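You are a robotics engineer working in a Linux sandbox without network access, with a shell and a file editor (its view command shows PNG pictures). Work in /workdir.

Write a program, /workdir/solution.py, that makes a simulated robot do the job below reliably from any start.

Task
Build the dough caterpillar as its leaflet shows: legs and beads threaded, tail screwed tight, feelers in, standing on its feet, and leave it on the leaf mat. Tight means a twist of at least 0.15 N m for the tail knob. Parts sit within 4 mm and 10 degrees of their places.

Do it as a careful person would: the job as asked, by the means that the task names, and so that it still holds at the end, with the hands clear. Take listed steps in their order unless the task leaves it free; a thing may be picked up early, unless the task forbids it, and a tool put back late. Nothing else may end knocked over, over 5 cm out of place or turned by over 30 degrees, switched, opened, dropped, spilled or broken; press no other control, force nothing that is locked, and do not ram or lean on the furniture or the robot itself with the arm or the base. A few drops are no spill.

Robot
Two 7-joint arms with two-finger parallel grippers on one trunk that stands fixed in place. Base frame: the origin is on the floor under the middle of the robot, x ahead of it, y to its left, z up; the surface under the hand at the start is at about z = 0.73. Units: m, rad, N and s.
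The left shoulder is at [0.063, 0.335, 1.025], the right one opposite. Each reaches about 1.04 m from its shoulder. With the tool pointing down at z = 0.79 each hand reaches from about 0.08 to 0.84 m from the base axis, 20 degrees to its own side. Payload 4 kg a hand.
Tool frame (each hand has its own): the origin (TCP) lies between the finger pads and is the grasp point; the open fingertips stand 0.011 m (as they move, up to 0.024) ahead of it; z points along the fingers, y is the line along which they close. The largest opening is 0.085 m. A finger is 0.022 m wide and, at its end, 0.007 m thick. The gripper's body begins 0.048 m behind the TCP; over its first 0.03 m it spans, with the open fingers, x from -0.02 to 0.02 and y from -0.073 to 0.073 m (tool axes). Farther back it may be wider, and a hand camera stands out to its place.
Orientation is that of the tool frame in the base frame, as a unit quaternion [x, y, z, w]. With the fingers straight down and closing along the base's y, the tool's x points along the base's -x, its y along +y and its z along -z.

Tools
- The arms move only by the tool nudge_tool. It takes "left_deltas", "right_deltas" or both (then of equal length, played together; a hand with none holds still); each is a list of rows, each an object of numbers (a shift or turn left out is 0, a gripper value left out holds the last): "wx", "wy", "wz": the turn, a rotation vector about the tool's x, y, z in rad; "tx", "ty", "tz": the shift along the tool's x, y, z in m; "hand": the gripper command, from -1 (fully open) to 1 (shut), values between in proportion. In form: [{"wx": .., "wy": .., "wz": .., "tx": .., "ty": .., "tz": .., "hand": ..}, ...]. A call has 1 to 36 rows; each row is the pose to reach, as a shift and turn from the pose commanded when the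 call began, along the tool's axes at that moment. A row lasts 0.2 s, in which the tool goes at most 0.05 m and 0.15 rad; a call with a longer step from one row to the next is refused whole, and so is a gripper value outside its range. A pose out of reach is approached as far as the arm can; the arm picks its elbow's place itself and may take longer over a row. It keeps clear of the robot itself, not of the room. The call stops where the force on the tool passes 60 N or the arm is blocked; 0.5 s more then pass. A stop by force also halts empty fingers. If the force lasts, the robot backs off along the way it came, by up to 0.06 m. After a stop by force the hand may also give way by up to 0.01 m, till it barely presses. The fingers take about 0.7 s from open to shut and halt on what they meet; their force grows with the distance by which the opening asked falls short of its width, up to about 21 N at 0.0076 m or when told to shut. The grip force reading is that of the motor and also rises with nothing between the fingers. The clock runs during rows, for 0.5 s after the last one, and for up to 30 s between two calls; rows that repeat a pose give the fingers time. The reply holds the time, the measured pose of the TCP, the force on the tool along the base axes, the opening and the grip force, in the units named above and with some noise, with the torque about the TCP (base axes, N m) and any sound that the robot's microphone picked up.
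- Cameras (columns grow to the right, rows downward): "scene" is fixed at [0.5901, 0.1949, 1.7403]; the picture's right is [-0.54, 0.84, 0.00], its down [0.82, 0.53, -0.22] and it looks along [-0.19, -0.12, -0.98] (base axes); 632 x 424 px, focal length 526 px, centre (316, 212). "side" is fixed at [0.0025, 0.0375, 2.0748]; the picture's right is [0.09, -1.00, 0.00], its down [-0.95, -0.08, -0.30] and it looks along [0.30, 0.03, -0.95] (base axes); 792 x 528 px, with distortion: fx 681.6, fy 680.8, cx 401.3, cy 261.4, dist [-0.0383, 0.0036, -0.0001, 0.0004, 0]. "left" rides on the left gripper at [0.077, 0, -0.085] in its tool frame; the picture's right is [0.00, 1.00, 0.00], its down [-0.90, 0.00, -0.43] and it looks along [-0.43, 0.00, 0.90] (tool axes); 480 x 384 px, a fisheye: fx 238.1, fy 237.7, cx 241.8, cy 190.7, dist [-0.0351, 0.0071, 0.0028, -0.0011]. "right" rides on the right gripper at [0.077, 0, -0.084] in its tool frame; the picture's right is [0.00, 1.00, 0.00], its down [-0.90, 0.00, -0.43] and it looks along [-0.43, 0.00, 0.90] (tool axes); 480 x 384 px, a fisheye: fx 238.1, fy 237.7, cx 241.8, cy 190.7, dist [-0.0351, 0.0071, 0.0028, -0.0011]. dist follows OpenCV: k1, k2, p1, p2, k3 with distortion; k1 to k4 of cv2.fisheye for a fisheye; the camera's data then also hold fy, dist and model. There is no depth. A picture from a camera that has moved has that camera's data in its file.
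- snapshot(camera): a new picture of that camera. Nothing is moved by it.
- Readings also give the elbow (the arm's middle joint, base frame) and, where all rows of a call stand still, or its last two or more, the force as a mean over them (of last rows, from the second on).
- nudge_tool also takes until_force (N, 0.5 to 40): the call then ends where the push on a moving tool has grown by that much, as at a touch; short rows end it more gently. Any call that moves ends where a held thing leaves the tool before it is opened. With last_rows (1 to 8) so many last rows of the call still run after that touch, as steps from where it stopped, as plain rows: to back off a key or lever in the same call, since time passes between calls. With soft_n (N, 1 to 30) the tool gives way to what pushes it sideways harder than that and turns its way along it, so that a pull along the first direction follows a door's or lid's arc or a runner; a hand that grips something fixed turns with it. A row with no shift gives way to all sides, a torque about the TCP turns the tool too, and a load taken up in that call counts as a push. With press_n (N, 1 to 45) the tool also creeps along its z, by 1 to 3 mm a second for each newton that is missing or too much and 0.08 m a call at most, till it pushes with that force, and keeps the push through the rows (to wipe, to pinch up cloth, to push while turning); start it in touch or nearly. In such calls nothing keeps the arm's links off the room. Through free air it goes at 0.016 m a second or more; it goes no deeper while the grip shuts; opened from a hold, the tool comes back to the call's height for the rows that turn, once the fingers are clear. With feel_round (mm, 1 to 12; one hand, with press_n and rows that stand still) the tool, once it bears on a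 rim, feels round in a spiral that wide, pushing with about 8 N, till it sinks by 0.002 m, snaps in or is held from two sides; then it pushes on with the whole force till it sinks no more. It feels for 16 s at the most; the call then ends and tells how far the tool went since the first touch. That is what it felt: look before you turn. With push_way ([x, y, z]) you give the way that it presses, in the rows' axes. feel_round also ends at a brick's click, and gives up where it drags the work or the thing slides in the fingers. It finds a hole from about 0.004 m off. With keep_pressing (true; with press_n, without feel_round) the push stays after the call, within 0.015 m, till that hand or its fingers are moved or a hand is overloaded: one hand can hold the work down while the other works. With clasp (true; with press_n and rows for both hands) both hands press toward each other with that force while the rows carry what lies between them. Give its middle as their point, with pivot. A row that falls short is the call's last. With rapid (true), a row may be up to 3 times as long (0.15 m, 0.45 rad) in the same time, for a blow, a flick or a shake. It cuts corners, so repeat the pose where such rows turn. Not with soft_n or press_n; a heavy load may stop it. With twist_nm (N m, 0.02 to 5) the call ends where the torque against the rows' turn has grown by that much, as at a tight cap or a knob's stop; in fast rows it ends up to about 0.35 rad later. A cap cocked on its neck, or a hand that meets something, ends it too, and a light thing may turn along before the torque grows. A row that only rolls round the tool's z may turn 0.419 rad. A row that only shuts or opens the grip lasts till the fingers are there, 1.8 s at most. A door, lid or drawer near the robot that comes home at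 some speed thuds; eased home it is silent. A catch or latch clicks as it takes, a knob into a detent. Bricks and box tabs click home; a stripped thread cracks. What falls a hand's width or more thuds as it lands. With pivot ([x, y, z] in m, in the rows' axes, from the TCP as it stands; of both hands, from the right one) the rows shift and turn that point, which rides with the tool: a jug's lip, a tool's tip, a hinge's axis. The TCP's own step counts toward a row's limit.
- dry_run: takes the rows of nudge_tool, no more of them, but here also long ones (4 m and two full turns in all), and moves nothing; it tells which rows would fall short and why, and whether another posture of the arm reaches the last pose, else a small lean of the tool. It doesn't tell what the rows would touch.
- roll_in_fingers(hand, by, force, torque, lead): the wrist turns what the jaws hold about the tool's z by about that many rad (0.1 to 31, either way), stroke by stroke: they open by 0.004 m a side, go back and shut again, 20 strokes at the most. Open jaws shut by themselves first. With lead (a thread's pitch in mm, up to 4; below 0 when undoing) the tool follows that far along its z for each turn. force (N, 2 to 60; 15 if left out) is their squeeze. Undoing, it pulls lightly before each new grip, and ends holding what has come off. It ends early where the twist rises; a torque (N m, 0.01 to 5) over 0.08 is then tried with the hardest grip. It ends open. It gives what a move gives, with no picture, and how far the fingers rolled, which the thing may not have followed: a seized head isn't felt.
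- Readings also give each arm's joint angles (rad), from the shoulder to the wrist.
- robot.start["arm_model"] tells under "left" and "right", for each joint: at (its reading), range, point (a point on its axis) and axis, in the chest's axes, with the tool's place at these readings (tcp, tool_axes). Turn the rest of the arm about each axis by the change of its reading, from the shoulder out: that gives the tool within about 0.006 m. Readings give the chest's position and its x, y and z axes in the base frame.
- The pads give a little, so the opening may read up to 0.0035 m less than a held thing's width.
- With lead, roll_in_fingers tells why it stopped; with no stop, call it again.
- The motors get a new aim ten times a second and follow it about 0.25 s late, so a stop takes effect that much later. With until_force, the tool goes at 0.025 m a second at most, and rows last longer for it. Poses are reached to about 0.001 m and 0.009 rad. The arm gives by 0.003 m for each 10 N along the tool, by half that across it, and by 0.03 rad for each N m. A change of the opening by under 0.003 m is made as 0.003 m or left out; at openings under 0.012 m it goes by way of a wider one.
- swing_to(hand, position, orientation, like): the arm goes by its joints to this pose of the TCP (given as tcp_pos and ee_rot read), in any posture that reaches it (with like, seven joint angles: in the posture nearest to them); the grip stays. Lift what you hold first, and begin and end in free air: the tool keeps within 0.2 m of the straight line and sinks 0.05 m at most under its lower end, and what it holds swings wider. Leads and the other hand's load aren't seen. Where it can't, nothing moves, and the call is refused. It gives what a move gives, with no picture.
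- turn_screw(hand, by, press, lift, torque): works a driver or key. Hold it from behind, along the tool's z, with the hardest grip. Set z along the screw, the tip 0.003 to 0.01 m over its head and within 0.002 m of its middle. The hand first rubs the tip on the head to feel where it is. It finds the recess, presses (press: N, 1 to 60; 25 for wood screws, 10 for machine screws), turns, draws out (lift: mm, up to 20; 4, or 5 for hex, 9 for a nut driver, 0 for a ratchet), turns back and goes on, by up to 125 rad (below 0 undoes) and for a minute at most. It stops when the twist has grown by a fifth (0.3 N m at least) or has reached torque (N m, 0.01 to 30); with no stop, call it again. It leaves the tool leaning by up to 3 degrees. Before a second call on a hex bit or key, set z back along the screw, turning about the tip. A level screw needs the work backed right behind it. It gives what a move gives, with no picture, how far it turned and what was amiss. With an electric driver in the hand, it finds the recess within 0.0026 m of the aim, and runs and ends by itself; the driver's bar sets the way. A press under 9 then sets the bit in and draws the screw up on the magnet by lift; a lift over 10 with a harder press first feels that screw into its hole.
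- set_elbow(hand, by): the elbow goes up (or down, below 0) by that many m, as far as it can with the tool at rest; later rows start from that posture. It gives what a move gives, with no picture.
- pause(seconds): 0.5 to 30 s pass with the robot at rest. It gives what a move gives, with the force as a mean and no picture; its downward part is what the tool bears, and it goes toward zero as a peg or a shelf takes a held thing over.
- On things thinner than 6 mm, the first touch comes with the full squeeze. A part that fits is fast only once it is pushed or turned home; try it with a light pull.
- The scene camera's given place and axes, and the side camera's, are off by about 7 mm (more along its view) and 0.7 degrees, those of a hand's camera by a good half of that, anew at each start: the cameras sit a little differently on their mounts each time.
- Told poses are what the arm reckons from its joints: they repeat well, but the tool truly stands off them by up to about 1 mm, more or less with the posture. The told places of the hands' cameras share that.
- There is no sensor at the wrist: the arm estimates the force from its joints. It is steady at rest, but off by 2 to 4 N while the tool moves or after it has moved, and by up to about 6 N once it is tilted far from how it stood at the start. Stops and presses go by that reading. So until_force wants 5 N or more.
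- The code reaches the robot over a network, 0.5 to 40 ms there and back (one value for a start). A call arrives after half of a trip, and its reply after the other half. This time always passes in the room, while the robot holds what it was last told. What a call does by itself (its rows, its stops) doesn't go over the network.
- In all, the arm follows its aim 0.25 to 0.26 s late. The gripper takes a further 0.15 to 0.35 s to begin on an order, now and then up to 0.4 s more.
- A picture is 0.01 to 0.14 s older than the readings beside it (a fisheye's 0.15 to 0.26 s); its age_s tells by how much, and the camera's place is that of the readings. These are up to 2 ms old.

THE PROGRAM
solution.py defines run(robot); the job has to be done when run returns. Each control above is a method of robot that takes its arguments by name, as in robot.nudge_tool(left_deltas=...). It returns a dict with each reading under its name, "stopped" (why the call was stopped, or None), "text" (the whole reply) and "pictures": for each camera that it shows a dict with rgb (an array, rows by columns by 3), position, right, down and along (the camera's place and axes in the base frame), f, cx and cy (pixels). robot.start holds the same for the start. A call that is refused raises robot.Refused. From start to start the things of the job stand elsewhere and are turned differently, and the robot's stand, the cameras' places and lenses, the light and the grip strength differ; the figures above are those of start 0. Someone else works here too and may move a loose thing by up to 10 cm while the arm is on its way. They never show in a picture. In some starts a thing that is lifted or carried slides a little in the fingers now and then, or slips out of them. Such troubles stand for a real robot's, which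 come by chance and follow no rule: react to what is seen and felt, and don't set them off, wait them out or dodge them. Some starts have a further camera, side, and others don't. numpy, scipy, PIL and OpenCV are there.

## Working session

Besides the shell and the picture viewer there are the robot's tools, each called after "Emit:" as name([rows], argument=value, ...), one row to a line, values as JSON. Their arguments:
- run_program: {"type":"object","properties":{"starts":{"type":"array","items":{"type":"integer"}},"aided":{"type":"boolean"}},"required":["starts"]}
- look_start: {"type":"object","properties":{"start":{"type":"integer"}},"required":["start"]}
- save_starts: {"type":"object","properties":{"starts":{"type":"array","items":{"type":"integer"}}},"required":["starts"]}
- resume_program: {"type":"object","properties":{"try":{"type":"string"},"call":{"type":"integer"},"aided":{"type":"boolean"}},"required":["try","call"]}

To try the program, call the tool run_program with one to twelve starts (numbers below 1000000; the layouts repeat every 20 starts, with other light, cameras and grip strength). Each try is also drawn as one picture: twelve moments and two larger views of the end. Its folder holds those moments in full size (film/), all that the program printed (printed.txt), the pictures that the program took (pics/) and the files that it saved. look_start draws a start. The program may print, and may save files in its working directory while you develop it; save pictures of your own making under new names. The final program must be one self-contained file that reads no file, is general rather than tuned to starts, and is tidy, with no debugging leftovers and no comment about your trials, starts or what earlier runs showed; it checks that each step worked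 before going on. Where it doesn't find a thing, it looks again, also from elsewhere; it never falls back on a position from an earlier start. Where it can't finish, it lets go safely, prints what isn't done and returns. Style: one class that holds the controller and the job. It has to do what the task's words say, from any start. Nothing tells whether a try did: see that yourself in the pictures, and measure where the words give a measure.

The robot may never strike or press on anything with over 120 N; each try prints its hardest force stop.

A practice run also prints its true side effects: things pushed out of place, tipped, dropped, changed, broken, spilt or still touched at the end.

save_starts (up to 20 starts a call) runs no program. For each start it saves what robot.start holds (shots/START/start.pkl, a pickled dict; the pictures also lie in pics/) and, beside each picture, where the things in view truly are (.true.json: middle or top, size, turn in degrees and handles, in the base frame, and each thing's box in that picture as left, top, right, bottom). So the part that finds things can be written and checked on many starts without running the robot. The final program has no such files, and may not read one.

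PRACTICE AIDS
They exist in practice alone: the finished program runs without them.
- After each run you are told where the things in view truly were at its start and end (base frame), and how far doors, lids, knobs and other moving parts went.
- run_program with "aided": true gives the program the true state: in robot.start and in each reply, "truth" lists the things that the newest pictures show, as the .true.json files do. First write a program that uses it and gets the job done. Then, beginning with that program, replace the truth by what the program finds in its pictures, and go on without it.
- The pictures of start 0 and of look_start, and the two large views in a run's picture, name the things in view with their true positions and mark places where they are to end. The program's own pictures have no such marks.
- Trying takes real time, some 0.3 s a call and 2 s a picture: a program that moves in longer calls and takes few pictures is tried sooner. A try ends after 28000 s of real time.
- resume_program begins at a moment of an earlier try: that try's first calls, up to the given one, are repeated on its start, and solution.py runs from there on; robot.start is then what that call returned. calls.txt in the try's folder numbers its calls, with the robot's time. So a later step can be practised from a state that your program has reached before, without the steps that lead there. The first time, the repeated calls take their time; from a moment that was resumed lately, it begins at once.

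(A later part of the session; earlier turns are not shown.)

```bash
cd /workdir; cat src/e_arms.py src/f_control.py
```

```text
# ------------------------------------------------------------------ the arms

JOINT_MARGINS = np.array([0.4, 0.3, 0.4, 0.25, 0.4, 0.25, 0.45])


def arm_model(start, hand):
    model, chest = start["arm_model"][hand], np.array(start["chest position"])
    turn = Rotation.from_matrix(np.transpose(model["tool_axes"])).as_rotvec()
    return Record(at=np.array(model["at"]), limits=np.transpose(model["range"]),
                  points=chest + model["point"], axes=unit(np.array(model["axis"])),
                  tool=frame(chest + model["tcp"], turn))


def forward(arm, joints):
    """For rows of joint angles: the tool's pose, and each axis as a point and a direction."""
    links = frame(arm.points, (joints - arm.at)[..., None] * arm.axes) @ frame(-arm.points)
    for joint in range(1, 7):
        links[:, joint] = links[:, joint - 1] @ links[:, joint]
    return (links[:, -1] @ arm.tool, apply(links, arm.points[:, None])[:, :, 0],
            (links[..., :3, :3] @ arm.axes[..., None])[..., 0])


def follow(arm, joints, goals, steps=20):
    """Foresees straight moves from rows of joint angles to as many goals.

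    Each move swings about the vertical by the way round that suits the arm better. Its strain
    is 0 for an arm at ease and 1 at a joint's limit.
    """
    count = len(joints)
    joints, goals = np.r_[joints, joints], np.r_[goals, goals]
    start = forward(arm, joints)[0]
    swing = wrap(heading_of(goals) - heading_of(start))
    swing[count:] -= np.copysign(2 * np.pi, swing[count:])
    strain, tools, bones = np.zeros(2 * count), [], []
    for share in np.minimum(np.arange(1, steps + 3) / steps, 1):
        tool, points, axes = forward(arm, joints)
        wanted = between(start, goals, swing, share)
        error = np.c_[origin(wanted) - origin(tool), turn_of(wanted @ inv(tool))]
        slopes = np.concatenate([np.cross(axes, origin(tool)[:, None] - points), axes], axis=2)
        damped = slopes.swapaxes(1, 2) @ slopes + 1e-4 * np.eye(6)
        joints = joints + (slopes @ np.linalg.solve(damped, error[..., None]))[..., 0]
        room = np.minimum(joints - arm.limits[0], arm.limits[1] - joints)
        straight_elbow, straight_wrist = 1.5 - joints[:, 3] / 0.4, 0.6 - abs(joints[:, 5]) / 0.6
        strain = np.max([strain, (1 - room / JOINT_MARGINS).max(axis=1), straight_elbow,
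                         straight_wrist], axis=0)
        tools.append(wanted)
        bones.append(points[:, 3:6])
    strain += norm(error[:, :3], axis=1) / 0.01
    effort = strain + 0.05 * abs(swing)
    rows = np.arange(count) + count * (effort[count:] + 0.2 < effort[:count])
    return Record(joints=joints[rows], swing=swing[rows], strain=strain[rows],
                  tools=np.stack(tools, axis=1)[rows], bones=np.stack(bones, axis=1)[rows])


def hand_balls(opening):
    """Balls that fill the hand from its fingertips to the wrist: x, y, z and radius."""
    half = opening / 2 / MM
    sides = [(x, half + 4, z, 6) for x in (-6, 6) for z in (17, 3)] + [
        (0, half + 8, -12, 12), (0, half + 14, -35, 18), (0, 50, -60, 24), (78, 8, -102, 27)]
    middle = [(0, 0, -72, 24), (-36, 0, -100, 26), (45, 0, -110, 25), (0, 0, -120, 42),
              (0, 0, -170, 45), (0, 0, -220, 48), (0, 0, -265, 50)]
    return np.r_[sides, np.multiply(sides, (1, -1, 1, 1)), middle] * MM


def foresee(arm, joints, route, opening, obstacles, taken=None):
    """The joint angles after rows of routes, and a cost for their strain and their nearness.

    taken are the poses of the things that the routes are to pick up, which are no obstacles.
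    """
    balls = hand_balls(opening)
    radii = np.r_[balls[:, 3], 0.125, 0.055, 0.055]   # the arm may swing its elbow out a little
    strain, cost, gaps = 0, 0, np.full((len(obstacles), len(joints)), np.inf)
    for goals in route:
        move = follow(arm, joints, goals)
        joints, strain = move.joints, np.maximum(strain, move.strain)
        cost += 0.06 * abs(move.swing) + norm(origin(goals) - origin(move.tools[:, 0]), axis=1)
        centres = np.concatenate([apply(move.tools, balls[:, :3]), move.bones], axis=2)
        for gap, each in zip(gaps, obstacles):
            sheared = centres - (centres[..., 2:] - TABLE) * (each.slope, 0, 0)
            outside = np.maximum(each.low - sheared, sheared - each.high)
            beside, beyond = norm(np.maximum(outside[..., :2], 0), axis=-1), outside[..., 2]
            beside += np.minimum(outside[..., :2].max(axis=-1), 0) - each.radius
            distance = (np.hypot(np.maximum(beside, 0), np.maximum(beyond, 0))
                        + np.minimum(np.maximum(beside, beyond), 0))
            np.minimum(gap, (distance - radii).min(axis=(1, 2)), out=gap)
    for gap, each in zip(gaps, obstacles):
        other = taken is None or norm(origin(taken)[:, :2] - each.low[:2], axis=1) > each.radius
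        cost += other * 3 * np.maximum(1 - gap / 0.015, 0) ** 2
    return joints, cost + 4 * strain ** 2


# ------------------------------------------------------------------ the controller and the job

WIDE = 0.085                           # the fingers' greatest opening
CLEAR = 1.06                           # a height of the tool at which it passes over the rod
FAR = 0.6                              # how far ahead the arms reach at that height
SIDE = 0.49                            # how far to the side the arms may reach
HOVER, LIFT = 0.12, 0.075              # over a grasp: for a look, and for carrying
LEAN = 40 * DEG                        # at this lean the rod passes between the hand's parts
ROD_ROOM = 45 * MM                     # how much of the rod fits under the palm of an upright hand
EASY, AWKWARD, RECKLESS = 3, 7, 15     # costs of a plan
# Where each hand rests and watches the table, and from where else it may look: x, y, heading.
LOOKOUTS = {"left": [(0.47, 0.32, -90), (0.55, 0.25, -180), (0.42, 0.22, 0)],
            "right": [(0.47, -0.17, 90), (0.55, -0.25, 180), (0.42, -0.10, 0)]}
REST_POSTURE = (0.4, 0.25, 0.5, 1.4, -0.1, 1.5, -1.5)
# Shifts in mm and turns in degrees with which a hole is felt for.
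PROBES = [(0, 0, 0), (0, 0, 0), (1.5, 0, 0), (-1.5, 0, 0), (0, 1.5, 3), (0, -1.5, -3),
          (3, 0, -3), (-3, 0, 3)]
# From the middle of the mat: where the head stands, and where a part may be put in between.
WORK_SPOT, SPARE_SPOTS = (-0.045, 0.06), [(0.055, -0.14), (-0.05, -0.14), (-0.18, 0.04)]
PITCH = 1.25 * MM                      # of the tail's thread
THREAD, FREE_RUN = 41.0, 33.0          # how far the knob turns in all, and surely freely
TWIST = 0.21                           # N m, to which it is tightened
ATTEMPTS = 36                          # steps and setbacks after which the job is given up


def other(hand):
    return HANDS[1 - HANDS.index(hand)]


def overhead(pose):
    """The tool with its fingers down, high over a pose or as near to that as it reaches."""
    return aim(np.minimum(origin(at_height(pose, CLEAR)), (FAR, SIDE, CLEAR)), heading_of(pose))


def grip_on(point, reach, lean=0.0):
    """A tool pose that has the point so many mm ahead of the TCP."""
    return aim(point, 0, lean) @ frame((0, 0, -reach * MM))


def errand_to(ends, depth, kind, grips, tolls=(0,)):
    """To take a kind of part by one of the grips, bring it to one of the ends and lower it so far.

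    Each end has a toll: the cost of what remains to be done from there.
    """
    ways = PARTS[kind].ways
    return Record(kind=kind, grips=grips, depth=depth, tolls=np.repeat(tolls, len(ways)),
                  ends=np.concatenate([end @ ways for end in ends]))


# Tool poses in a part's frame. Legs and beads have leaning grips and straight ones.
LEG_GRIPS = ([aim((-12 * MM, 0, 20.3 * MM), 0, LEAN)],
             [aim((-7.5 * MM, 0, 19.5 * MM), heading) for heading in (0, np.pi)])
BEAD_GRIPS = [grip_on((0, 0, 0), 12, LEAN)], [grip_on((0, 0, 0), 12)]
KNOB_GRIP = grip_on((0, 0, 0), 13)
HEAD_GRIPS = {hand: upright((0, 0, 0), heading * DEG) @ grip_on((0, 0, 2 * MM), 8, 50 * DEG)
              for hand, heading in zip(HANDS, (15, 0))}
RIGHTING_GRIPS = [grip_on((0, 0, -4 * MM), 17.5, lean * DEG) for lean in (45, -45)]
FEELER_GRIPS = [grip_on((0, 0, 0), 13.5), aim((0, 0, 0), 0, 45 * DEG) @ frame((0.0064, 0, -0.0193))]

# Where the work is held: its width there and the openings to which the fingers shut in turn, in
# mm, and the force that is enough. The head, its rod and the beads don't bear a hard grip.
HOLDS = {"rod": (9, (8.4, 7.2, 6, 4.8), 8), "head": (51, (46.5, 43.3, 40), 13.5),
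         "knob": (32, (0,), 0), "waist": (33, (37.2, 34, 30.8, 27.6), 4)}


class Builder:
    """Controls both arms and builds the caterpillar."""

    def __init__(self, robot):
        self.robot, self.readings = robot, robot.start
        self.arms = {hand: arm_model(robot.start, hand) for hand in HANDS}
        self.aims = {hand: self.tool(hand) for hand in HANDS}   # the poses last commanded
        self.resting = set()
        self.holder = None             # the hand that holds the head
        self.mounts = {}               # each hand's camera in the frame of its tool
        self.views = []                # of the last survey
        self.mat = self.leaflet = None
        self.body = None               # the head's pose
        self.squared = False           # whether the head's turn about the rod is known
        self.count = 0                 # the parts on the rod
        self.turned = 0.0              # how far the knob is screwed on
        self.tight = False
        self.feelers = []              # the holes that have theirs

    # -------------------------------------------------------------- moving

    def tool(self, hand):
        turn = Rotation.from_quat(self.readings[f"{hand}_ee_rot"]).as_rotvec()
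        return frame(self.readings[f"{hand}_tcp_pos"], turn)

    def joints(self, hand):
        return np.array([self.readings[f"{hand}_joint angles"]])

    def opening(self, hand):
        return self.readings[f"{hand}_gripper_width"]

    def call(self, name, **arguments):
        try:
            self.readings = getattr(self.robot, name)(**arguments)
        except self.robot.Refused as refusal:
            raise RuntimeError(f"{name} was refused: {refusal}") from refusal

    def play(self, hand, steps, exact=True, **options):
        """Runs rows of shifts and turns; tells whether they ended at a touch that was felt for."""
        rows = [dict(zip(("tx", "ty", "tz", "wx", "wy", "wz"), map(float, step))) for step in steps]
        self.resting.discard(hand)
        self.call("nudge_tool", **{f"{hand}_deltas": rows}, **options)
        wanted, tool = self.aims[hand] @ frame(steps[-1][:3], steps[-1][3:]), self.tool(hand)
        stopped = self.readings["stopped"]
        if not stopped and norm(origin(wanted) - origin(tool)) < 8 * MM:
            self.aims[hand] = between(wanted, tool, 0, 0 if options else 0.3)
            return False
        self.aims[hand] = tool
        if stopped and "as much as was asked" in stopped:
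            return True
        if stopped or exact:
            raise RuntimeError(stopped or f"the {hand} hand fell short")
        return False

    def move(self, hand, *goals, speed=0.2, spin=0.7, **options):
        """Takes the tool through the goals in straight lines; tells whether it felt a touch."""
        pose, joints, path = self.aims[hand], self.joints(hand), []
        for goal in goals:
            foreseen = follow(self.arms[hand], joints, goal[None])
            swing = foreseen.swing[0]
            length, angle = difference(pose @ frame(turn=swing * pose[2, :3]), goal)
            rows = int(max(length / speed, (abs(swing) + angle) / spin) / 0.2) + 1
            path += [between(pose, goal, swing, (row + 1) / rows) for row in range(rows)]
            pose, joints = goal, foreseen.joints
        while path:
            ahead = inv(self.aims[hand]) @ np.array(path[:36])
            steps = np.c_[origin(ahead), turn_of(ahead)]
            count = np.argmax(np.r_[norm(steps[:, 3:], axis=1) > 2.8, True])
            if self.play(hand, steps[:count], **options):
                return True
            path = path[count:]
        return False

    def travel(self, hand, goal):
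        self.move(hand, overhead(self.aims[hand]), overhead(goal), goal)

    def ease_in(self, hand, goal):
        """The last stretch to a grasp, on which nothing should be met."""
        if self.move(hand, goal, until_force=10):
            raise RuntimeError(f"the {hand} hand met something on its way to a grasp")

    def grip(self, hand, opening):
        self.call("nudge_tool", **{f"{hand}_deltas": [{"hand": 1 - 2 * opening / WIDE}]})

    def go_to_lookout(self, hand, number=0):
        x, y, heading = LOOKOUTS[hand][number]
        goal = aim((x, y, CLEAR + 0.05), heading * DEG)
        self.move(hand, overhead(self.aims[hand]), goal, exact=False)
        self.grip(hand, WIDE)
        if number == 0:
            if (abs(self.joints(hand) - REST_POSTURE).max() > 0.7
                    or difference(self.aims[hand], goal)[0] > 0.01):
                quaternion = Rotation.from_matrix(goal[:3, :3]).as_quat()
                self.call("swing_to", hand=hand, position=origin(goal).tolist(),
                          orientation=quaternion.tolist(), like=list(REST_POSTURE))
                self.aims[hand] = goal
            self.resting.add(hand)

    def rest(self):
        """Lets go and takes the hands back, up and away, the higher one first."""
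        for hand in sorted(set(HANDS) - self.resting, key=lambda hand: -self.tool(hand)[2, 3]):
            self.grip(hand, min(self.opening(hand) + 0.018, WIDE))
            pose = self.aims[hand]
            back = pose @ frame((0, 0, -np.clip(CLEAR - pose[2, 3], 0, 0.05)))
            self.move(hand, back, placed(back, origin(overhead(back))), speed=0.12, exact=False)
            self.go_to_lookout(hand)
        self.holder = None

    # -------------------------------------------------------------- looking

    def look(self, hand):
        self.call("pause", seconds=0.5)
        picture = self.robot.snapshot(camera=hand)["pictures"][hand]
        return make_view(picture, self.tool(hand), self.opening(hand), self.mounts.get(hand))

    def calibrate(self, hand):
        """Finds how the hand's camera truly sits."""
        for number in range(len(LOOKOUTS[hand])):
            if number:
                self.go_to_lookout(hand, number)
            mount, score = find_mount(self.look(hand))
            if score > 0.35:
                self.mounts[hand] = mount
                return
        raise RuntimeError(f"the {hand} camera doesn't show its gripper clearly")

    def search(self, name, finder):
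        """What a finder makes of the survey, with more views from elsewhere if need be."""
        found = finder(self.views)
        for number, hand in product((1, 2), HANDS):
            if not found:
                self.go_to_lookout(hand, number)
                self.views.append(self.look(hand))
                self.go_to_lookout(hand)
                found = finder(self.views)
        if not found:
            raise RuntimeError(f"no {name} is to be seen")
        return found

    def survey(self):
        """Looks the table over and notes how far the work has got."""
        self.rest()
        for hand in HANDS:
            if hand not in self.mounts:
                self.calibrate(hand)
                self.rest()
        self.views = [self.look(hand) for hand in HANDS]
        if self.mat is None:
            self.mat = self.search("mat", find_mat)[0]
            self.leaflet = find_leaflet(self.views[:2], self.mat)
        expected = [] if self.body is None else [self.body]
        body = self.search("head", lambda views: find_body(views, self.count, expected))[0]
        if not expected or apart(body, self.body) > 10 * MM:
            self.body, self.squared = body, False
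        elif apart(body, self.body) > 3 * MM:
            self.body = placed(self.body, origin(body))
        if self.tight:
            self.body = body
            self.feelers = [hole for hole in range(2) if not stands(body)
                            and has_feeler(self.views[:2], self.feeler_place(hole))]
        elif self.count < len(ORDER):
            part, place = PARTS[ORDER[self.count]], body @ PLACES[self.count]
            lifts = np.arange(0, ROD_TIP - TOPS[self.count], 6 * MM)
            self.count += any(is_there(self.views[:2], part, moved(place, lift * UP))
                              for lift in lifts)

    def work_shape(self):
        """All that is put together so far, as it stands."""
        return posed(body_shape(self.count), self.body) + [
            each for hole in self.feelers for each in posed(FEELER, self.feeler_place(hole))]

    def loose(self, views):
        shape = self.work_shape()
        return [hiding(view, shape) for view in views]

    def feeler_place(self, hole):
        mouth = self.body @ frame(HOLES[hole], (0, -np.pi / 2, 0))
        return mouth @ upright((STICK - HOLE_DEPTH) * UP, np.pi / 2)

    # -------------------------------------------------------------- taking and carrying

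    def surroundings(self, hand):
        """What a hand has to keep clear of, but for the work itself."""
        return (find_obstacles(self.loose(self.views))
                + [self.leaflet, obstacle((0, 1), (SIDE, 2), (0, 2)),
                   obstacle(*LOOKOUTS[other(hand)][0][:2], (CLEAR + 0.04, 2), 0.1)]
                + [obstacle(*origin(self.feeler_place(hole))[:2], (0, LYING + 0.066), 7.5 * MM)
                   for hole in self.feelers])

    def work_obstacles(self):
        (x, y, z), tail = apply(self.body, np.outer((0, TOPS[-1]), UP))
        if not stands(self.body):
            return [obstacle((x, tail[0]), (y, tail[1]), (0, z + 0.027), 0.03)]
        return [obstacle(x, y, (0, z + TOPS[self.count]), 0.04),
                obstacle(x, y, (0, z + ROD_TIP), 0.015)]

    def plan(self, errand, poses):
        """The easiest way to run an errand with one of the loose parts at those poses.

        A grasp has to come from above and close level, and a straight grip is liked better
        than a leaning one.
        """
        part, ends = PARTS[errand.kind], errand.ends
        takes = [(pose @ same, grip)
                 for pose, same, grip in product(poses, part.symmetries, errand.grips)
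                 if (pose @ same @ grip)[2, 2] < -0.55 and abs((pose @ same @ grip)[2, 1]) < 0.1]
        parts, grips = (np.array(column) for column in zip(*takes))
        costs = 2 * (1 + grips[:, 2, 2])
        plans = []
        for hand in [other(self.holder)] if self.holder else HANDS:
            arm, around, grasps = self.arms[hand], self.surroundings(hand), parts @ grips
            everything = around + self.work_obstacles()
            joints, reach = foresee(arm, self.joints(hand).repeat(len(parts), axis=0),
                                    [overhead(grasps), moved(grasps, HOVER * UP), grasps],
                                    part.opening, everything, parts)
            take, end, high = np.array(list(product(np.argsort(costs + reach)[:12],
                                                    range(len(ends)), (0, 1)))).T
            over = ends[end] @ grips[take]
            lifted = at_height(grasps[take], np.where(high, CLEAR, grasps[take, 2, 3] + LIFT))
            away = (origin(lifted) - origin(over)) * (1, 1, 0)
            beside = moved(over, unit(away) * np.minimum(norm(away, axis=1), 0.13)[:, None])
            route = [lifted, at_height(beside, lifted[:, 2, 3]), beside]
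            joints, carry = foresee(arm, joints[take], route, part.gripped, everything, parts[take])
            joints, lower = foresee(arm, joints, [over, moved(over, -errand.depth * UP)],
                                    part.gripped, around, parts[take])
            leave = 4 * follow(arm, joints, overhead(over)).strain ** 2
            total = ((costs + reach)[take] + carry + np.maximum(lower, leave) + 0.5 * high
                     + errand.tolls[end])
            best = np.argmin(total)
            plans.append(Record(cost=total[best], toll=errand.tolls[end[best]], hand=hand, part=part,
                                pose=parts[take[best]], grip=grips[take[best]], end=ends[end[best]],
                                route=[poses[best] for poses in route]))
        return min(plans, key=lambda plan: plan.cost)

    def fetch(self, errand, poses):
        """Picks up one of the loose parts, in a way that suits the errand. Returns the load."""
        kind, part = errand.kind, PARTS[errand.kind]
        for _ in range(3):
            load = self.plan(errand, poses)
            hand = load.hand
            if load.cost - load.toll > RECKLESS:
                raise RuntimeError(f"there is no safe way to take the {kind}")
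            if not self.holder and other(hand) not in self.resting:
                self.go_to_lookout(other(hand))
            self.travel(hand, moved(load.pose @ load.grip, HOVER * UP))
            self.grip(hand, part.opening)
            views = self.loose([self.look(hand)])
            poses = find_parts(views, kind, self.mat)
            if not poses:
                raise RuntimeError(f"the {kind} is no longer where it was")
            for pose in poses:
                same = min(pose @ part.symmetries, key=lambda each: difference(each, load.pose)[1])
                if np.all(difference(same, load.pose) < np.array([15 * MM, 20 * DEG])):
                    load.pose = same
                    return self.pick_up(load, views)
        raise RuntimeError(f"the {kind} isn't found the same twice")

    def pick_up(self, load, views):
        hand, part = load.hand, load.part
        turn = 0.1 if part.round and abs(load.pose[2, 2]) > 0.7 else 8
        load.pose, _ = fit(views, part.shape, load.pose, (2, 2, 0.3, 0.1, 0.1, turn))
        self.move(hand, moved(load.pose @ load.grip, 0.04 * UP))
        self.ease_in(hand, load.pose @ load.grip)
        views += self.loose([self.look(hand)])
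        load.pose, _ = fit(views, part.shape, load.pose, (1, 1, 0.2, 0.1, 0.1, turn / 2), (4, 3, 2, 2))
        if fit(views[-1:], part.shape, load.pose, (1, 1, 0.5, 0.1, 0.1, 1), (3, 2))[1] < 0.35:
            raise RuntimeError("the part isn't between the fingers")
        self.move(hand, load.pose @ load.grip, speed=0.02)
        self.grip(hand, part.squeeze)
        load.held = placed(inv(load.grip), origin(inv(self.tool(hand)) @ load.pose) * (1, 0, 1))
        self.check_grip(load)
        return load

    def holds(self, load):
        return (0 < self.opening(load.hand) - load.part.gripped < 8 * MM
                and self.readings[f"{load.hand}_finger_force"] > 0.8)

    def check_grip(self, load):
        if not self.holds(load):
            raise RuntimeError(f"the {load.hand} hand doesn't hold its part")

    def look_at_load(self, load, shape=None):
        """Notes how the part sits in the fingers; returns the view of all else."""
        self.check_grip(load)
        view = self.look(load.hand)
        shape, near, tilt = shape or load.part.shape, [from_tool(view)], load.part.tilt
        steady, score = fit(near, shape, load.held, (0.2, 0.2, 0.2, 0.3, 0.5, 0.3), (3, 2, 2))
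        slid, better = clearest(fit(near, shape, load.held @ frame(turn=pitch * load.held[1, :3]),
                                    (1, 0.5, 3, 1, tilt, 1), (12, 8, 5, 3, 2, 2), load.held[:3, :3])
                                for pitch in np.array([0, -4, 4, -8, 8]) / 3 * tilt * DEG)
        load.held = slid if better > score + 0.08 else steady
        return hiding(view, posed(shape, view.tool @ load.held))

    def look_from_both_sides(self, load):
        """Two views from beside the load's end, the first from the side that the hand is on."""
        over = load.end @ inv(load.held)
        side = np.copysign(0.05, (inv(over) @ self.aims[load.hand])[1, 3])
        views = []
        for shift in (side, -side):
            self.move(load.hand, load.end @ inv(load.held) @ frame((0, shift, 0)), speed=0.1)
            views.append(self.look_at_load(load))
        return views

    def deliver(self, load, placing):
        """Carries the load to its end and places it; where that fails, it is put back."""
        try:
            self.move(load.hand, *load.route, speed=0.15)
            self.check_grip(load)
            placing(load)
        except RuntimeError:
            if self.holds(load):
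                tool = self.aims[load.hand]
                end = load.end @ load.grip
                if apart(tool, end) < 0.08:
                    self.move(load.hand, at_height(tool, end[2, 3]), *load.route[:0:-1], speed=0.1)
                self.move(load.hand, load.route[0], speed=0.1)
                self.set_down(load, load.pose)
            raise

    def set_down(self, load, pose):
        end = pose @ inv(load.held)
        self.move(load.hand, at_height(end, self.aims[load.hand][2, 3]), moved(end, 0.012 * UP),
                  speed=0.1)
        self.move(load.hand, moved(end, 0.5 * MM * UP), until_force=6)

    def find_loose(self, kind):
        return self.search(f"loose {kind}",
                           lambda views: find_parts(self.loose(views), kind, self.mat))

    def to_spare_spot(self, kind, grips, toll):
        """The errand that stands a part where it is easy to take; toll rates a pose for that."""
        things = find_obstacles(self.loose(self.views)) + self.work_obstacles()
        spots = [self.mat @ frame((x, y, PARTS[kind].standing + LIFT)) for x, y in SPARE_SPOTS]
        spots = [moved(spot, (TABLE - MAT_TOP) * (not on_mat(self.mat, origin(spot)[None])) * UP)
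                 for spot in spots]
        crowded = [any(norm(each.low[:2] - origin(spot)[:2]) < each.radius + 0.04 for each in things)
                   for spot in spots]
        tolls = [100 if taken else toll(moved(spot, -LIFT * UP))
                 for spot, taken in zip(spots, crowded)]
        return errand_to(spots, LIFT, kind, grips, tolls)

    def hemmed_in(self, load):
        return load.cost - load.toll > AWKWARD and apart(load.pose, self.body) < 0.16

    def put_by(self, errand, poses):
        """Takes a part to a spare spot; where the work is in the way, that is moved first."""
        def stand(load):
            self.look_at_load(load)
            self.set_down(load, moved(load.end, -errand.depth * UP))

        load = self.plan(errand, poses)
        if self.hemmed_in(load):
            away = np.copysign(0.09, self.body[1, 3] - load.pose[1, 3])
            self.squared = False
            self.shift_work("left", self.take_top("left"), moved(self.body, (0, away, 0)))
            self.survey()
        self.deliver(self.fetch(errand, poses), stand)
```

```bash
cd /workdir; cat src/g_job.py src/z_run.py
```

```text
    # -------------------------------------------------------------- the standing rod

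    def work_spot(self):
        """Where the head stands while the parts go on, the feet away from the robot."""
        return self.mat @ frame((*WORK_SPOT, HEAD_BACK))

    def tail_place(self):
        """The knob's pose on the rod, as far as it is screwed on."""
        return moved(PLACES[-1], (THREAD - self.turned) * PITCH / (2 * np.pi) * UP)

    def find_top(self, views):
        """Corrects the head's place by the tip of its rod, or by the knob on it."""
        if self.count == len(ORDER):
            top, shape = self.tail_place(), KNOB
        else:
            colour = "pale" if ORDER[self.count] == "knob" else "wood"
            top = frame((0, 0, ROD_TIP))
            shape = posed(rod(TOPS[self.count] / MM + 2, colour), inv(top))
        seen, score = fit(views, shape, self.body @ top, (3, 3, 1, 0.3, 0.3, 0.3))
        if score < 0.35:
            raise RuntimeError("the rod isn't where it was")
        self.body = moved(self.body, (origin(seen) - origin(self.body @ top)) * (1, 1, 0))

    def face_head(self, hand):
        """Brings a hand low in front of the head and corrects the head's place. Returns the view."""
        self.travel(hand, placed(self.work_spot(), origin(self.body)) @ HEAD_GRIPS[hand]
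                    @ frame((0, 0, -0.11)))
        view = self.look(hand)
        self.body, score = fit([view], body_shape(self.count), self.body, (1, 3, 0.5, 0.1, 0.1, 0.1))
        if score < 0.45:
            raise RuntimeError("the head isn't where it was")
        return view

    def find_turn(self, hand):
        """Finds how the head is turned about its rod; holes that don't show face elsewhere."""
        view = self.face_head(hand)
        guesses = upright(origin(self.body), np.arange(-35, 36, 5) * DEG)
        body, score = clearest(fit([view], HEAD[1:], guess, (0.1, 0.1, 0.7, 0.1, 0.1, 4), (4, 2, 2))
                               for guess in guesses)
        self.body = upright(origin(self.body), heading_of(body) if score > 0.65 else 65 * DEG)

    def take_top(self, hand):
        """Grips the rod, or the knob on it, from above. Returns the grip."""
        if self.count == len(ORDER):
            name, grip = "knob", self.tail_place() @ KNOB_GRIP
        else:
            name, grip = "rod", aim(max(ROD_TIP - 0.025, TOPS[self.count] + 0.026) * UP, 0)
        grip = upright((0, 0, 0), -np.pi / 2 * (hand == "left")) @ grip
        over = moved(grip, 0.06 * UP)
        self.travel(hand, self.body @ over)
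        self.grip(hand, HOLDS[name][0] * MM + 0.03)
        self.find_top([self.look(hand)])
        self.move(hand, self.body @ over)
        self.ease_in(hand, self.body @ grip)
        self.close_on(hand, name)
        return grip

    def close_on(self, hand, name):
        width, openings, enough = HOLDS[name]
        for opening in openings:
            self.grip(hand, opening * MM)
            if self.readings[f"{hand}_finger_force"] > enough:
                break
        if not -3.5 < self.opening(hand) / MM - width < 5:
            raise RuntimeError(f"the fingers missed the {name}")

    def shift_work(self, hand, grip, goal, lift=4 * MM):
        """Brings the gripped work to another place on the mat, just clear of it."""
        start, end = self.aims[hand], at_height(goal @ grip, self.aims[hand][2, 3])
        self.move(hand, moved(start, lift * UP), speed=0.02)
        self.move(hand, moved(end, lift * UP), speed=0.04, spin=0.4)
        self.move(hand, end, speed=0.01)
        self.body = goal

    def set_head(self):
        """Brings the head to the work spot, or turns it there, until it is seen to stand right."""
        spot = self.work_spot()
        hand = "left" if self.body[1, 3] > 0 else "right"
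        if apart(self.body, spot) < 0.01:
            self.find_turn(hand)
            self.squared = difference(self.body, spot)[1] < (30 if self.tight else 5) * DEG
        if not self.squared:
            self.shift_work(hand, self.take_top(hand), spot)

    # -------------------------------------------------------------- legs and beads

    def to_rod(self, grips):
        """The errand that brings the next part onto the rod."""
        kind = ORDER[self.count]
        height = ROD_TIP + PARTS[kind].standing + 10 * MM
        depth = height - PLACES[self.count, 2, 3]
        return errand_to([self.body @ frame(height * UP)], depth, kind, grips)

    def feel_onto_rod(self, load, depth):
        """Finds the rod's tip and lowers the part until its underside is that far past it."""
        hand = load.hand
        self.find_top(self.look_from_both_sides(load))
        tip = origin(self.body) + (ROD_TIP + load.part.standing) * UP
        for x, y, turn in PROBES:
            spot = upright(tip + np.array([x, y, 0]) * MM, heading_of(load.end) + turn * DEG)
            self.move(hand, moved(spot @ inv(load.held), 8 * MM * UP), speed=0.05)
            self.look_at_load(load)
            start = spot @ inv(load.held)
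            self.move(hand, moved(start, 4 * MM * UP), speed=0.02)
            self.move(hand, moved(start, -depth * UP), speed=0.012, until_force=6)
            self.check_grip(load)
            if (self.tool(hand) @ load.held)[2, 3] < tip[2] - depth + 3 * MM:
                return
            self.move(hand, at_height(self.aims[hand], start[2, 3] + 8 * MM), speed=0.03)
        raise RuntimeError("the part doesn't go onto the rod")

    def thread(self):
        """Threads the next leg or bead and takes it down to the one before."""
        kind, place = ORDER[self.count], (self.body @ PLACES[self.count])[2, 3]
        leaning, straight = LEG_GRIPS if kind == "leg" else BEAD_GRIPS
        high_up = (PLACES[self.count] @ straight[0])[2, 3] > ROD_TIP - ROD_ROOM
        direct = self.to_rod(leaning + straight if high_up else leaning)
        poses = self.find_loose(kind)
        load = self.plan(direct, poses)
        if load.cost > EASY:
            aside = self.to_spare_spot(kind, leaning + straight,
                                       lambda pose: self.plan(direct, [pose]).cost)
            if self.hemmed_in(load) or self.plan(aside, poses).cost < load.cost:
                return self.put_by(aside, poses)

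        def lower(load):
            hand = load.hand
            self.feel_onto_rod(load, 28 * MM)
            for _ in range(3):
                rest = (self.aims[hand] @ load.held)[2, 3] - place - 1.5 * MM
                if rest > 3 * MM:
                    self.move(hand, moved(self.aims[hand], -rest * UP), until_force=8)

        self.deliver(self.fetch(direct, poses), lower)

    # -------------------------------------------------------------- the tail

    def hold_head(self, hand):
        self.face_head(hand)
        grasp = placed(self.work_spot(), origin(self.body)) @ HEAD_GRIPS[hand]
        self.move(hand, grasp @ frame((0, 0, -0.04)), speed=0.1)
        self.ease_in(hand, grasp)
        self.close_on(hand, "head")
        self.holder = hand

    def roll(self, hand, angle, sink=0.0):
        """Turns the tool about its own axis."""
        shares = np.linspace(0, 1, int(abs(angle) / 0.4) + 2)[1:]
        self.play(hand, np.outer(shares, (0, 0, sink, 0, 0, angle)))

    def run_knob_down(self, hand):
        """Screws the gripped knob on in long strokes, for as far as it surely runs freely."""
        while self.turned < FREE_RUN - 0.1:
            angle = np.clip(self.joints(hand)[0, 6] + 2.2, 0, min(4.9, FREE_RUN - self.turned))
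            self.roll(hand, angle, angle * PITCH / (2 * np.pi))
            self.turned += angle
            self.grip(hand, 0.042)
            self.roll(hand, self.joints(hand)[0, 6] - 2.3)
            self.close_on(hand, "knob")

    def tighten_knob(self, hand):
        """Rolls the knob on until it has twice in a row held against the twist."""
        centred, held = self.aims[hand], 0
        for _ in range(8):
            self.call("roll_in_fingers", hand=hand, by=10, force=15, torque=TWIST, lead=PITCH / MM)
            text, tool = self.readings["text"], self.tool(hand)
            if "hold nothing" in text:
                raise RuntimeError("the fingers lost the knob")
            held = held + 1 if "rose to the torque" in text else 0
            self.aims[hand] = tool
            height = max(tool[2, 3], (self.body @ PLACES[-1] @ KNOB_GRIP)[2, 3])
            self.move(hand, aim(origin(at_height(centred, height)), heading_of(tool)), speed=0.02)
            if held == 2:
                self.count, self.turned, self.tight = len(ORDER), THREAD, True
                return
        raise RuntimeError("the knob doesn't get tight")

    def screw_tail(self):
        """The left hand holds the head while the right one screws the knob on."""
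        def in_the_way(pose):
            return (inv(self.mat) @ pose)[1, 3] > -0.1

        if not stands(self.body):
            raise RuntimeError("the caterpillar has fallen over with its tail loose")
        if self.count == len(ORDER):
            self.hold_head("left")
            self.take_top("right")
        else:
            poses = self.find_loose("knob")
            if not stands(poses[0]) or in_the_way(poses[0]):
                aside = self.to_spare_spot("knob", [KNOB_GRIP] + RIGHTING_GRIPS,
                                           lambda pose: EASY * in_the_way(pose))
                return self.put_by(aside, poses)
            self.hold_head("left")
            self.deliver(self.fetch(self.to_rod([KNOB_GRIP]), poses),
                         lambda load: self.feel_onto_rod(load, 7 * MM))
        self.run_knob_down("right")
        self.tighten_knob("right")

    def lay_down(self):
        """Tips the caterpillar onto its feet by the knob, and slides it to the middle of the mat."""
        hand = "right"
        self.shift_work(hand, self.take_top(hand),
                        self.mat @ upright((0, WORK_SPOT[1], HEAD_BACK), -np.pi / 2))
        pinch, path = PLACES[-1, 2, 3] - 4.5 * MM, []
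        for tilt in np.linspace(0, np.pi / 2, 31):
            # It rolls over the rim of the head, then on the head itself, then on the first feet.
            cos, sin = np.cos(tilt), np.sin(tilt)
            height = 21 * cos + 17 * sin if tilt < 39 * DEG else max(27, 34 * sin - 21 * cos)
            head = np.array([22 * tilt, 0, height - 21]) * MM
            path.append(self.body @ grip_on(head + (pinch * sin, 0, pinch * cos), 17,
                                            -min(tilt, np.pi / 4)))
        self.move(hand, *path, speed=0.08, spin=0.3)
        slide = origin(self.final_place()) - origin(self.body @ frame(head))
        self.move(hand, moved(self.aims[hand], slide), speed=0.04)
        self.body = self.final_place()

    def final_place(self, heading=-np.pi / 2):
        """The head's pose when the caterpillar stands on the middle of the mat."""
        middle = on_its_side((LYING - MAT_TOP) * UP, heading)
        return self.mat @ middle @ frame((HEAD_BACK - TOPS[-1]) / 2 * UP)

    def carry_onto_mat(self):
        """Takes the caterpillar by its middle pair of legs and stands it on the mat again."""
        waist = PLACES[3]
        hand = "left" if (self.body @ waist)[1, 3] > 0 else "right"
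        grips = waist @ frame(turn=(0, -np.pi / 2, 0)) @ aim(14 * MM * UP, np.array([0, np.pi]))
        grip = min(grips, key=lambda grip: difference(self.body @ grip, self.aims[hand])[1])
        goal = min(map(self.final_place, (-np.pi / 2, np.pi / 2)),
                   key=lambda goal: difference(goal, self.body)[1])
        self.travel(hand, moved(self.body @ grip, 0.08 * UP))
        self.grip(hand, 0.065)
        self.find_holes([self.look(hand)])
        self.move(hand, moved(self.body @ grip, 0.04 * UP))
        self.ease_in(hand, self.body @ grip)
        self.close_on(hand, "waist")
        self.shift_work(hand, grip, goal, 15 * MM)

    # -------------------------------------------------------------- the feelers

    def find_holes(self, views):
        """Corrects the lying head's place by close views, and its roll by the holes that show."""
        body, score = fit(views, body_shape(self.count), self.body, (3, 3, 0.7, 0.1, 0.1, 1))
        if score < 0.35:
            raise RuntimeError("the caterpillar isn't where it was")
        axes = body[:3, :3]
        body, _ = fit(views, HEAD, body, (0.5, 0.5, 0.5, 0.1, 0.1, 6), axes=axes)
        self.body, _ = fit(views, HEAD[1:], body, (0.3, 0.3, 1, 0.1, 0.1, 3), (4, 3, 2, 2), axes)

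    def add_feeler(self):
        """Puts a feeler into a free hole, the nearer one first."""
        hole = min({0, 1} - set(self.feelers), key=lambda hole: self.feeler_place(hole)[0, 3])

        def insert(load):
            hand = load.hand
            spin = frame(turn=turn_of(inv(self.feeler_place(hole)) @ load.end))
            self.find_holes(self.look_from_both_sides(load))
            place, foot = self.feeler_place(hole) @ spin, frame(-STICK * UP)
            down = -place[:3, 2]
            for x, y, _ in PROBES:
                ready = place @ frame((x * MM, y * MM, HOLE_DEPTH + 5 * MM))
                self.move(hand, ready @ inv(load.held), speed=0.05)
                self.look_at_load(load)
                self.move(hand, ready @ inv(load.held), speed=0.02)
                self.move(hand, moved(self.aims[hand], 12 * MM * down), speed=0.01, until_force=5)
                self.look_at_load(load, feeler(42))
                *aside, rest = origin(inv(place @ foot) @ self.tool(hand) @ load.held @ foot)
                if norm(aside) < 2.5 * MM and rest < HOLE_DEPTH - 4 * MM:
                    self.move(hand, moved(self.aims[hand], rest * down), speed=0.01, until_force=5)
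                    return
                self.move(hand, moved(self.aims[hand], -0.014 * down), speed=0.03)
            raise RuntimeError("the feeler doesn't go into its hole")

        errand = errand_to([self.feeler_place(hole) @ frame(2 * HOLE_DEPTH * UP)], 2 * HOLE_DEPTH,
                           "feeler", FEELER_GRIPS)
        self.deliver(self.fetch(errand, self.find_loose("feeler")), insert)

    # -------------------------------------------------------------- the job

    def steps_left(self):
        """What is still to be done, in order, each with the method that does it."""
        upright_yet = self.body is None or stands(self.body)
        astray = not upright_yet and not on_mat(
            self.mat, apply(self.body, np.outer((0, TOPS[-1] - 0.01), UP)), 0.035)
        steps = [(upright_yet and not self.squared, "setting up the head", self.set_head),
                 (self.count < len(ORDER) - 1, "threading the legs and beads", self.thread),
                 (not self.tight, "screwing the tail tight", self.screw_tail),
                 (upright_yet, "standing it on its feet", self.lay_down),
                 (astray, "bringing it onto the mat", self.carry_onto_mat),
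                 (len(self.feelers) < 2, "putting in the feelers", self.add_feeler)]
        return [(name, step) for due, name, step in steps if due]

    def build(self):
        for _ in range(ATTEMPTS):
            try:
                self.survey()
                if not self.steps_left():
                    print("The caterpillar is built and stands on the mat.")
                    return
                self.steps_left()[0][1]()
            except RuntimeError as setback:
                print(f"Setback: {setback}.")
                self.squared = False
        try:
            self.rest()
        except RuntimeError as setback:
            print(f"Setback: {setback}.")
        print("Not done:", ", ".join(name for name, _ in self.steps_left()))


def run(robot):
    Builder(robot).build()
```

```bash
cd /workdir; cat dev/d2.py; cat dev/lib.py; cat dev/lg.sh; cat dev/beads.py; cat dev/ed.py; ls runs | tail -30
```

```text
import pickle as _pk, time as _time, inspect as _insp, traceback as _tb
_LOG=open('log.txt','w')
np.set_printoptions(precision=2,suppress=True,linewidth=220)
def _six(F): return np.r_[origin(F)/MM,turn_of(F)/DEG].round(1)
def log(*a): print(*a,file=_LOG,flush=True)
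def _callers(n=3):
    names=[f.function for f in _insp.stack(0)[2:9] if not f.function.startswith('<') and f.function not in('look','call','play','move','wrapped')]
    return '<'.join(names[:n])
_fit=fit
def fit(views,shape,guess,slack,*a,**k):
    pose,score=_fit(views,shape,guess,slack,*a,**k)
    c=_insp.currentframe().f_back.f_code.co_name
    if c in('pick_up','find_top','face_head','find_holes'):
        log(f'      fit {c} score {score:.2f} shift {(origin(pose)-origin(guess))/MM} turn {turn_of(pose@inv(guess))/DEG} -> {origin(pose)/MM}')
    return pose,score
_is=is_there
def is_there(views,part,pose):
    p,score=_fit(views,part.shape,pose,(1,1,2,1,1,2),(3,2)); cov=[cover(v,posed(part.shape,p),part.colour) for v in views]
    r=_is(views,part,pose)
    if r or score>0.3 or min(cov)>0.3: log(f'      is_there {part.colour} z {pose[2,3]:.3f} score {score:.2f} cover {np.array(cov)} dz {(p[2,3]-pose[2,3])/MM:.1f} {r}')
    return r
_hf=has_feeler
def has_feeler(views,place):
    pose,score=_fit(views,feeler(34),place,(4,4,2,8,8,.1)); r=_hf(views,place)
    if score>0.25: log(f'      has_feeler score {score:.2f} off {origin(inv(place)@pose)/MM} cover {np.array([cover(v,posed(FEELER[:1],pose),"red") for v in views])} {r}')
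    return r
_fp=find_parts
def find_parts(views,kind,mat):
    r=_fp(views,kind,mat); log(f'      find_parts {kind} {len(views)} views:',[(_six(p)[:2].tolist(),round(heading_of(p)/DEG),'up' if stands(p) else 'LYING') for p in r]); return r
class Dev(Builder):
    n=0; ncall=0
    def t(self): return f"[{self.readings['t']:.0f}s c{self.ncall}]"
    def call(self,name,**k):
        self.ncall+=1
        super().call(name,**k); r=self.readings
        if r['stopped'] or name not in('nudge_tool','pause'):
            h=k.get('hand') or ('left' if 'left_deltas' in k else 'right')
            extra=[l for l in r['text'].split('\n') if l.startswith(('fingers','strokes','stopped','sound'))]
            log('     ',self.t(),name,_callers(2),h,r[h+'_tcp_pos'],'F',r[h+'_contact_force'],'w',r[h+'_gripper_width'],[e[:110] for e in extra])
        if r['left_elbow'][1]>0.39: log('      ELBOW',self.t(),_callers(2),r['left_elbow'])
        for l in r['text'].split('\n'):
            if 'sound' in l.lower() or 'heard' in l.lower(): log('      SOUND',self.t(),l)
    def play(self,hand,steps,**o):
        wanted=self.aims[hand]@frame(steps[-1][:3],steps[-1][3:])
        r=super().play(hand,steps,**o); e=inv(wanted)@self.tool(hand)
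        if not r and (norm(origin(e))>1.5*MM or norm(turn_of(e))>1*DEG): log('      off',self.t(),_callers(2),hand,_six(e),'q',self.joints(hand)[0])
        return r
    def grip(self,hand,opening):
        super().grip(hand,opening)
        if self.opening(hand)>opening+0.0005 and opening<0.08: log('      grip',self.t(),hand,_callers(1),round(opening,4),'->',self.opening(hand),self.readings[hand+'_finger_force'])
    def state(self): return {k:v for k,v in vars(self).items() if k not in('robot','views','readings')}
    def look(self,hand):
        self.call("pause", seconds=0.5)
        r=self.robot.snapshot(camera=hand); p=r['pictures'][hand]; tag=_callers(2); self.ncall+=1
        q=dict(p); q['rgb']=cv2.imencode('.png',p['rgb'])[1]
        _pk.dump((q,{k:v for k,v in self.readings.items() if k!='pictures'},r.get('truth'),self.state()),open(f'snap_{self.n:03d}_{hand}_{tag.replace("<","-")}.pkl','wb'))
        log(f'    look {self.n}',self.t(),hand,tag); self.n+=1; self.truth=r.get('truth')
        return make_view(p, self.tool(hand), self.opening(hand), self.mounts.get(hand))
    def look_at_load(self,load,*a):
        before=load.held; v=super().look_at_load(load,*a); self.last_load=load
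        log('      held',_six(load.grip@load.held),'change',_six(inv(before)@load.held),'w',self.opening(load.hand),self.true_off(self.tool(load.hand)@load.held,load.part)); return v
    def true_off(self,pose,part):
        if not self.truth: return ''
        c=(pose@frame({'brown':(0.01,0,0)}.get(part.colour,(0,0,-0.0215) if part is PARTS['feeler'] else (0,0,0))))[:3,3]
        t=min((t for t in self.truth if 'centre' in t),key=lambda t:norm(np.array(t['centre'])-c))
        return f"true-est {(np.array(t['centre'])-c)/MM} tilt {t.get('tilt')} yaw {t['yaw']} vs {heading_of(pose)/DEG:.0f}"
    def plan(self,errand,poses):
        p=super().plan(errand,poses); G=p.pose@p.grip
        log(f"    plan {errand.kind} {p.hand} cost {p.cost:.1f} toll {p.toll:.1f} from {origin(p.pose)[:2]/MM} heading {heading_of(G)/DEG:.0f} lean {np.arccos(-G[2,2])/DEG:.0f} to {origin(p.end)/MM} heading {heading_of(p.end@p.grip)/DEG:.0f} {'high' if p.route[0][2,3]>1 else ''}"); return p
    def find_turn(self,hand):
        super().find_turn(hand); log('      turn',round(heading_of(self.body)/DEG,1),[(t['centre'],t['yaw']) for t in self.truth or [] if 'head' in t['name']])
    def survey(self):
        super().survey()
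        log('SURVEY',self.t(),_time.strftime('%H:%M:%S'),'count',self.count,'body',origin(self.body)/MM,round(heading_of(self.body)/DEG,1),'squared',self.squared,'tight',self.tight,'feelers',self.feelers,'mat',_six(self.mat)[[0,1,5]],'leaflet',round((self.leaflet.low[1]+self.leaflet.high[1])/2,3),'next',[n for n,_ in self.steps_left()[:1]])
        self.surveys=getattr(self,'surveys',0)+1; key=(self.count,self.squared,self.tight,len(self.feelers),stands(self.body))
        self.same=self.same+1 if key==getattr(self,'key',0) else 0; self.key=key
        if self.same>MAX_SAME: _print('stuck'); raise SystemExit
        _pk.dump(self.state(),open(f'state_{self.ncall:04d}.pkl','wb'))
_print=print
def print(*a,**k):
    if 'file' in k: return _print(*a,**k)
    _print(DEV.t(),*a); log('PRINT',DEV.t(),*a)
    if str(a[0]).startswith('Setback'):
        log(''.join(_tb.format_exc().splitlines(True)[-14:-1:1]) if 0 else [f.name for f in _tb.extract_tb(__import__('sys').exc_info()[2])])
        DEV.setbacks+=1
        if DEV.setbacks>=MAX_SETBACKS: raise SystemExit
MAX_SETBACKS=5
MAX_SAME=4
RESUME=None
def run(robot):
    global DEV
    if RESUME and robot.start['t']>1:
        state=_pk.loads(RESUME); DEV=Dev.__new__(Dev); vars(DEV).update(state); DEV.robot=robot; DEV.readings=robot.start; DEV.views=[]
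    else: DEV=Dev(robot)
    DEV.setbacks=0; DEV.truth=None
    try: DEV.build()
    except SystemExit: _print('given up')
    log('END',DEV.t(),_time.strftime('%H:%M:%S'))
import sys,glob,pickle,json,os,time
sys.path.insert(0,'/workdir/dev')
src=''.join(open(f).read() for f in sorted(glob.glob('/workdir/src/[a-y]_*.py')))
open(f'/workdir/job{os.getpid()}.tmp','w').write(src); os.replace(f'/workdir/job{os.getpid()}.tmp','/workdir/job.py')
sys.path.insert(0,'/workdir')
from job import *
import job
from snaps import sheet,snap
np.set_printoptions(precision=4,suppress=True,linewidth=200)
def tool_of(rd,h): return frame(rd[h+'_tcp_pos'],Rotation.from_quat(rd[h+'_ee_rot']).as_rotvec())
def start_view(s,h,mount=None):
    st=pickle.load(open(f'/workdir/shots/{s}/start.pkl','rb'))
    v=make_view(st['pictures'][h],tool_of(st,h),st[h+'_gripper_width'],mount); v.raw=st['pictures'][h]['rgb']
    return v,json.load(open(f'/workdir/shots/{s}/pics/000_{h}.true.json'))['things']
def snap_view(run,n,mounts=None):
    f=glob.glob(f'/workdir/runs/{run:03d}_*/snap_{n:03d}_*')[0]; h='left' if '_left_' in f else 'right'
    p,rd,tr=pickle.load(open(f,'rb'))
    v=make_view(p,tool_of(rd,h),rd[h+'_gripper_width'],mounts[h] if mounts else None); v.raw=p['rgb']; v.hand=h; v.tag=os.path.basename(f)[5:-4]
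    return v,tr
def colour_at(v,C):
    px=project(v,np.array([C+[.016*np.cos(a),.016*np.sin(a),.012] for a in range(6)]))
    c=sample(v,px[None]); return max(('blue','orange','red'),key=lambda k:coloured(c,k).sum())
def true_pose(t):
    C=np.array(t.get('centre',t.get('top'))); a=t['yaw']*DEG; n=t['name']
    if n=='leaf mat': return upright(C,a+np.pi/2)
    if n=='leg piece': return upright(C-0.01*toward(a),a)
    if n=='caterpillar head': return upright([*C[:2],0.753],a)
    if n=='feeler': return upright(C+0.0215*UP,a)
    return upright(C,a)
def true_shape(v,t):
    n=t['name']
    if n=='dough bead': return PARTS[colour_at(v,np.array(t['centre']))].shape
    return {'leg piece':LEG,'caterpillar head':body_shape(0),'feeler':FEELER,'tail knob':KNOB}.get(n)
def draw(v,shape,zoom=4,hidden=None,crop=True,size=None,reach=2,gamma=0.8):
    pts,px,nm,mx=outline(v,shape+v.blanks)
    im=(255*(v.raw/255.)**gamma).astype('u1')
    if not len(px): return im
    off,w=edges(v,px,nm,mx,reach)
    lo=np.maximum(px.min(0)-12,0).astype(int) if crop else np.array([0,0]); hi=(px.max(0)+12).astype(int) if crop else np.array([480,384])
    im=im[lo[1]:hi[1],lo[0]:hi[0]]
    if size: zoom=size/max(im.shape[:2])
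    im=cv2.resize(im,None,fx=zoom,fy=zoom,interpolation=cv2.INTER_CUBIC)
    for p,o,k in zip(px,off,w):
        q=((p-lo+0.5)*zoom-0.5); cv2.circle(im,tuple(np.round(q*8).astype(int)),9,(0,255,0) if k>.5 and abs(o)<1 else (255,0,255),-1,cv2.LINE_AA,3)
    return im
def show(ims,cols=4,names=None,out='/workdir/v/a.png'): cv2.imwrite(out,sheet(ims,cols,names)[...,::-1])
def six(F): return np.r_[origin(F)/MM,turn_of(F)/DEG].round(2)
def run_view(folder,n,mounts):
    f=glob.glob(f'/workdir/runs/{folder}/snap_{n:03d}_*')[0]; h='left' if '_left_' in f else 'right'
    p,rd,tr=pickle.load(open(f,'rb'))
    v=make_view(p,tool_of(rd,h),rd[h+'_gripper_width'],mounts[h]); v.raw=p['rgb']; v.hand=h; v.tag=os.path.basename(f)[5:-4]; v.rd=rd
    return v,tr
MOUNTS=pickle.load(open('/workdir/v/mounts2.pkl','rb'))
NAMES={'leg':'leg piece','knob':'tail knob','feeler':'feeler','blue':'dough bead','orange':'dough bead','red':'dough bead'}
def yaw_of(p): return np.arctan2(p[1,0],p[0,0])
def shot(folder,n):
    f=glob.glob(f'/workdir/runs/{folder}*/snap_{n:03d}_*')[0]; h='left' if '_left_' in f else 'right'
    p,rd,tr,st=pickle.load(open(f,'rb')); p['rgb']=cv2.imdecode(p['rgb'],1)
    v=make_view(p,tool_of(rd,h),rd[h+'_gripper_width'],st['mounts'].get(h)); v.raw=p['rgb']; v.hand=h; v.tag=os.path.basename(f)[5:-4]; v.rd=rd; v.truth=tr; v.st=Record(**st)
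    return v
def builder_of(v):
    b=Builder.__new__(Builder); vars(b).update(vars(v.st)); b.readings=v.rd; b.views=[]; return b
def raws(folder,ns,cols=4):
    vs=[shot(folder,n) for n in ns]; show([v.raw for v in vs],cols,[v.tag[:40] for v in vs])
#!/bin/bash
# lg.sh folder fromcall tocall
python3 - "$@" <<'P'
import sys,re
f,a,b=sys.argv[1],int(sys.argv[2]),int(sys.argv[3]); c=0
for l in open(f'/workdir/runs/{f}/log.txt'):
    m=re.search(r's c(\d+)\]',l)
    if m: c=int(m.group(1))
    if a<=c<=b and not re.search(r'look \d+ .*(survey<|look_at_load)|is_there|swing_to|^\[.build',l):
        l=re.sub(r' +',' ',l.rstrip()).replace('the force on the tool changed by as much as was asked; the commanded pose now l','TOUCH').replace('; the commanded pose is now the measured one','')
        l=re.sub(r' mat \[.*?\] leaflet \S+| \d\d:\d\d:\d\d|tight False feelers \[\]','',l)
        print(l[:190])
P
import re,glob,sys
for f in sorted(sum((glob.glob(f'/workdir/runs/{a}*/log.txt') for a in sys.argv[1:]),[])):
    L=open(f).read().split('\n'); out=[]; kind=None; cur=None
    for l in L:
        m=re.match(r'\s+plan (\w+) (\w+) cost ([\d.]+).*lean (\d+)',l)
        if m: kind=m.groups()
        if 'look' in l and 'pick_up<fetch' in l:
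            cur=dict(kind=kind,stops=0,held=[],f=None,low=0); out.append(cur)
        if cur is None: continue
        m=re.search(r'grip .* pick_up \S+ -> (\S+) (\S+)',l)
        if m: cur['f']=m.group(2)
        m=re.match(r'\s+held \[(.*?)\] change \[(.*?)\] w (\S+)(?: true-est \[(.*?)\] tilt (\S+))?',l)
        if m: cur['held'].append((m.group(1).split(),m.group(4),m.group(5)))
        if 'stopped in' in l and 'feel_onto' in l: cur['stops']+=1
        if 'stopped in' in l and 'lower<deliver' in l: cur['low']+=1
    print(f.split('/')[-2])
    for c in out:
        if c['kind'][0] in('blue','orange','red') and len(c['held'])>2:
            h=c['held'][2]; print('   ',c['kind'][0][:3],c['kind'][1][0],'lean',c['kind'][3],'F',c['f'],'pitch',h[0][4],'tilt',h[2],'err',' '.join((h[1] or '').split()),'stops',c['stops'],c['low'],'slid',c['held'][-1][0][2])
def edit(p,*pairs):
    p='/workdir/src/'+p if '/' not in p else p
    s=open(p).read()
    for a,b in pairs:
        assert s.count(a)==1,(s.count(a),a)
        s=s.replace(a,b)
    open(p,'w').write(s)
021_start0
021_start1
021_start4
022_start1
023_start1
024_start0
024_start1
024_start2
024_start4
025_start1
026_start4
027_start0
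027_start1
027_start2
027_start3
027_start5
027_start6
027_start7
027_start8
028_start8
029_start10
029_start11
029_start12
029_start13
029_start14
029_start2
029_start3
029_start6
029_start7
029_start9
```

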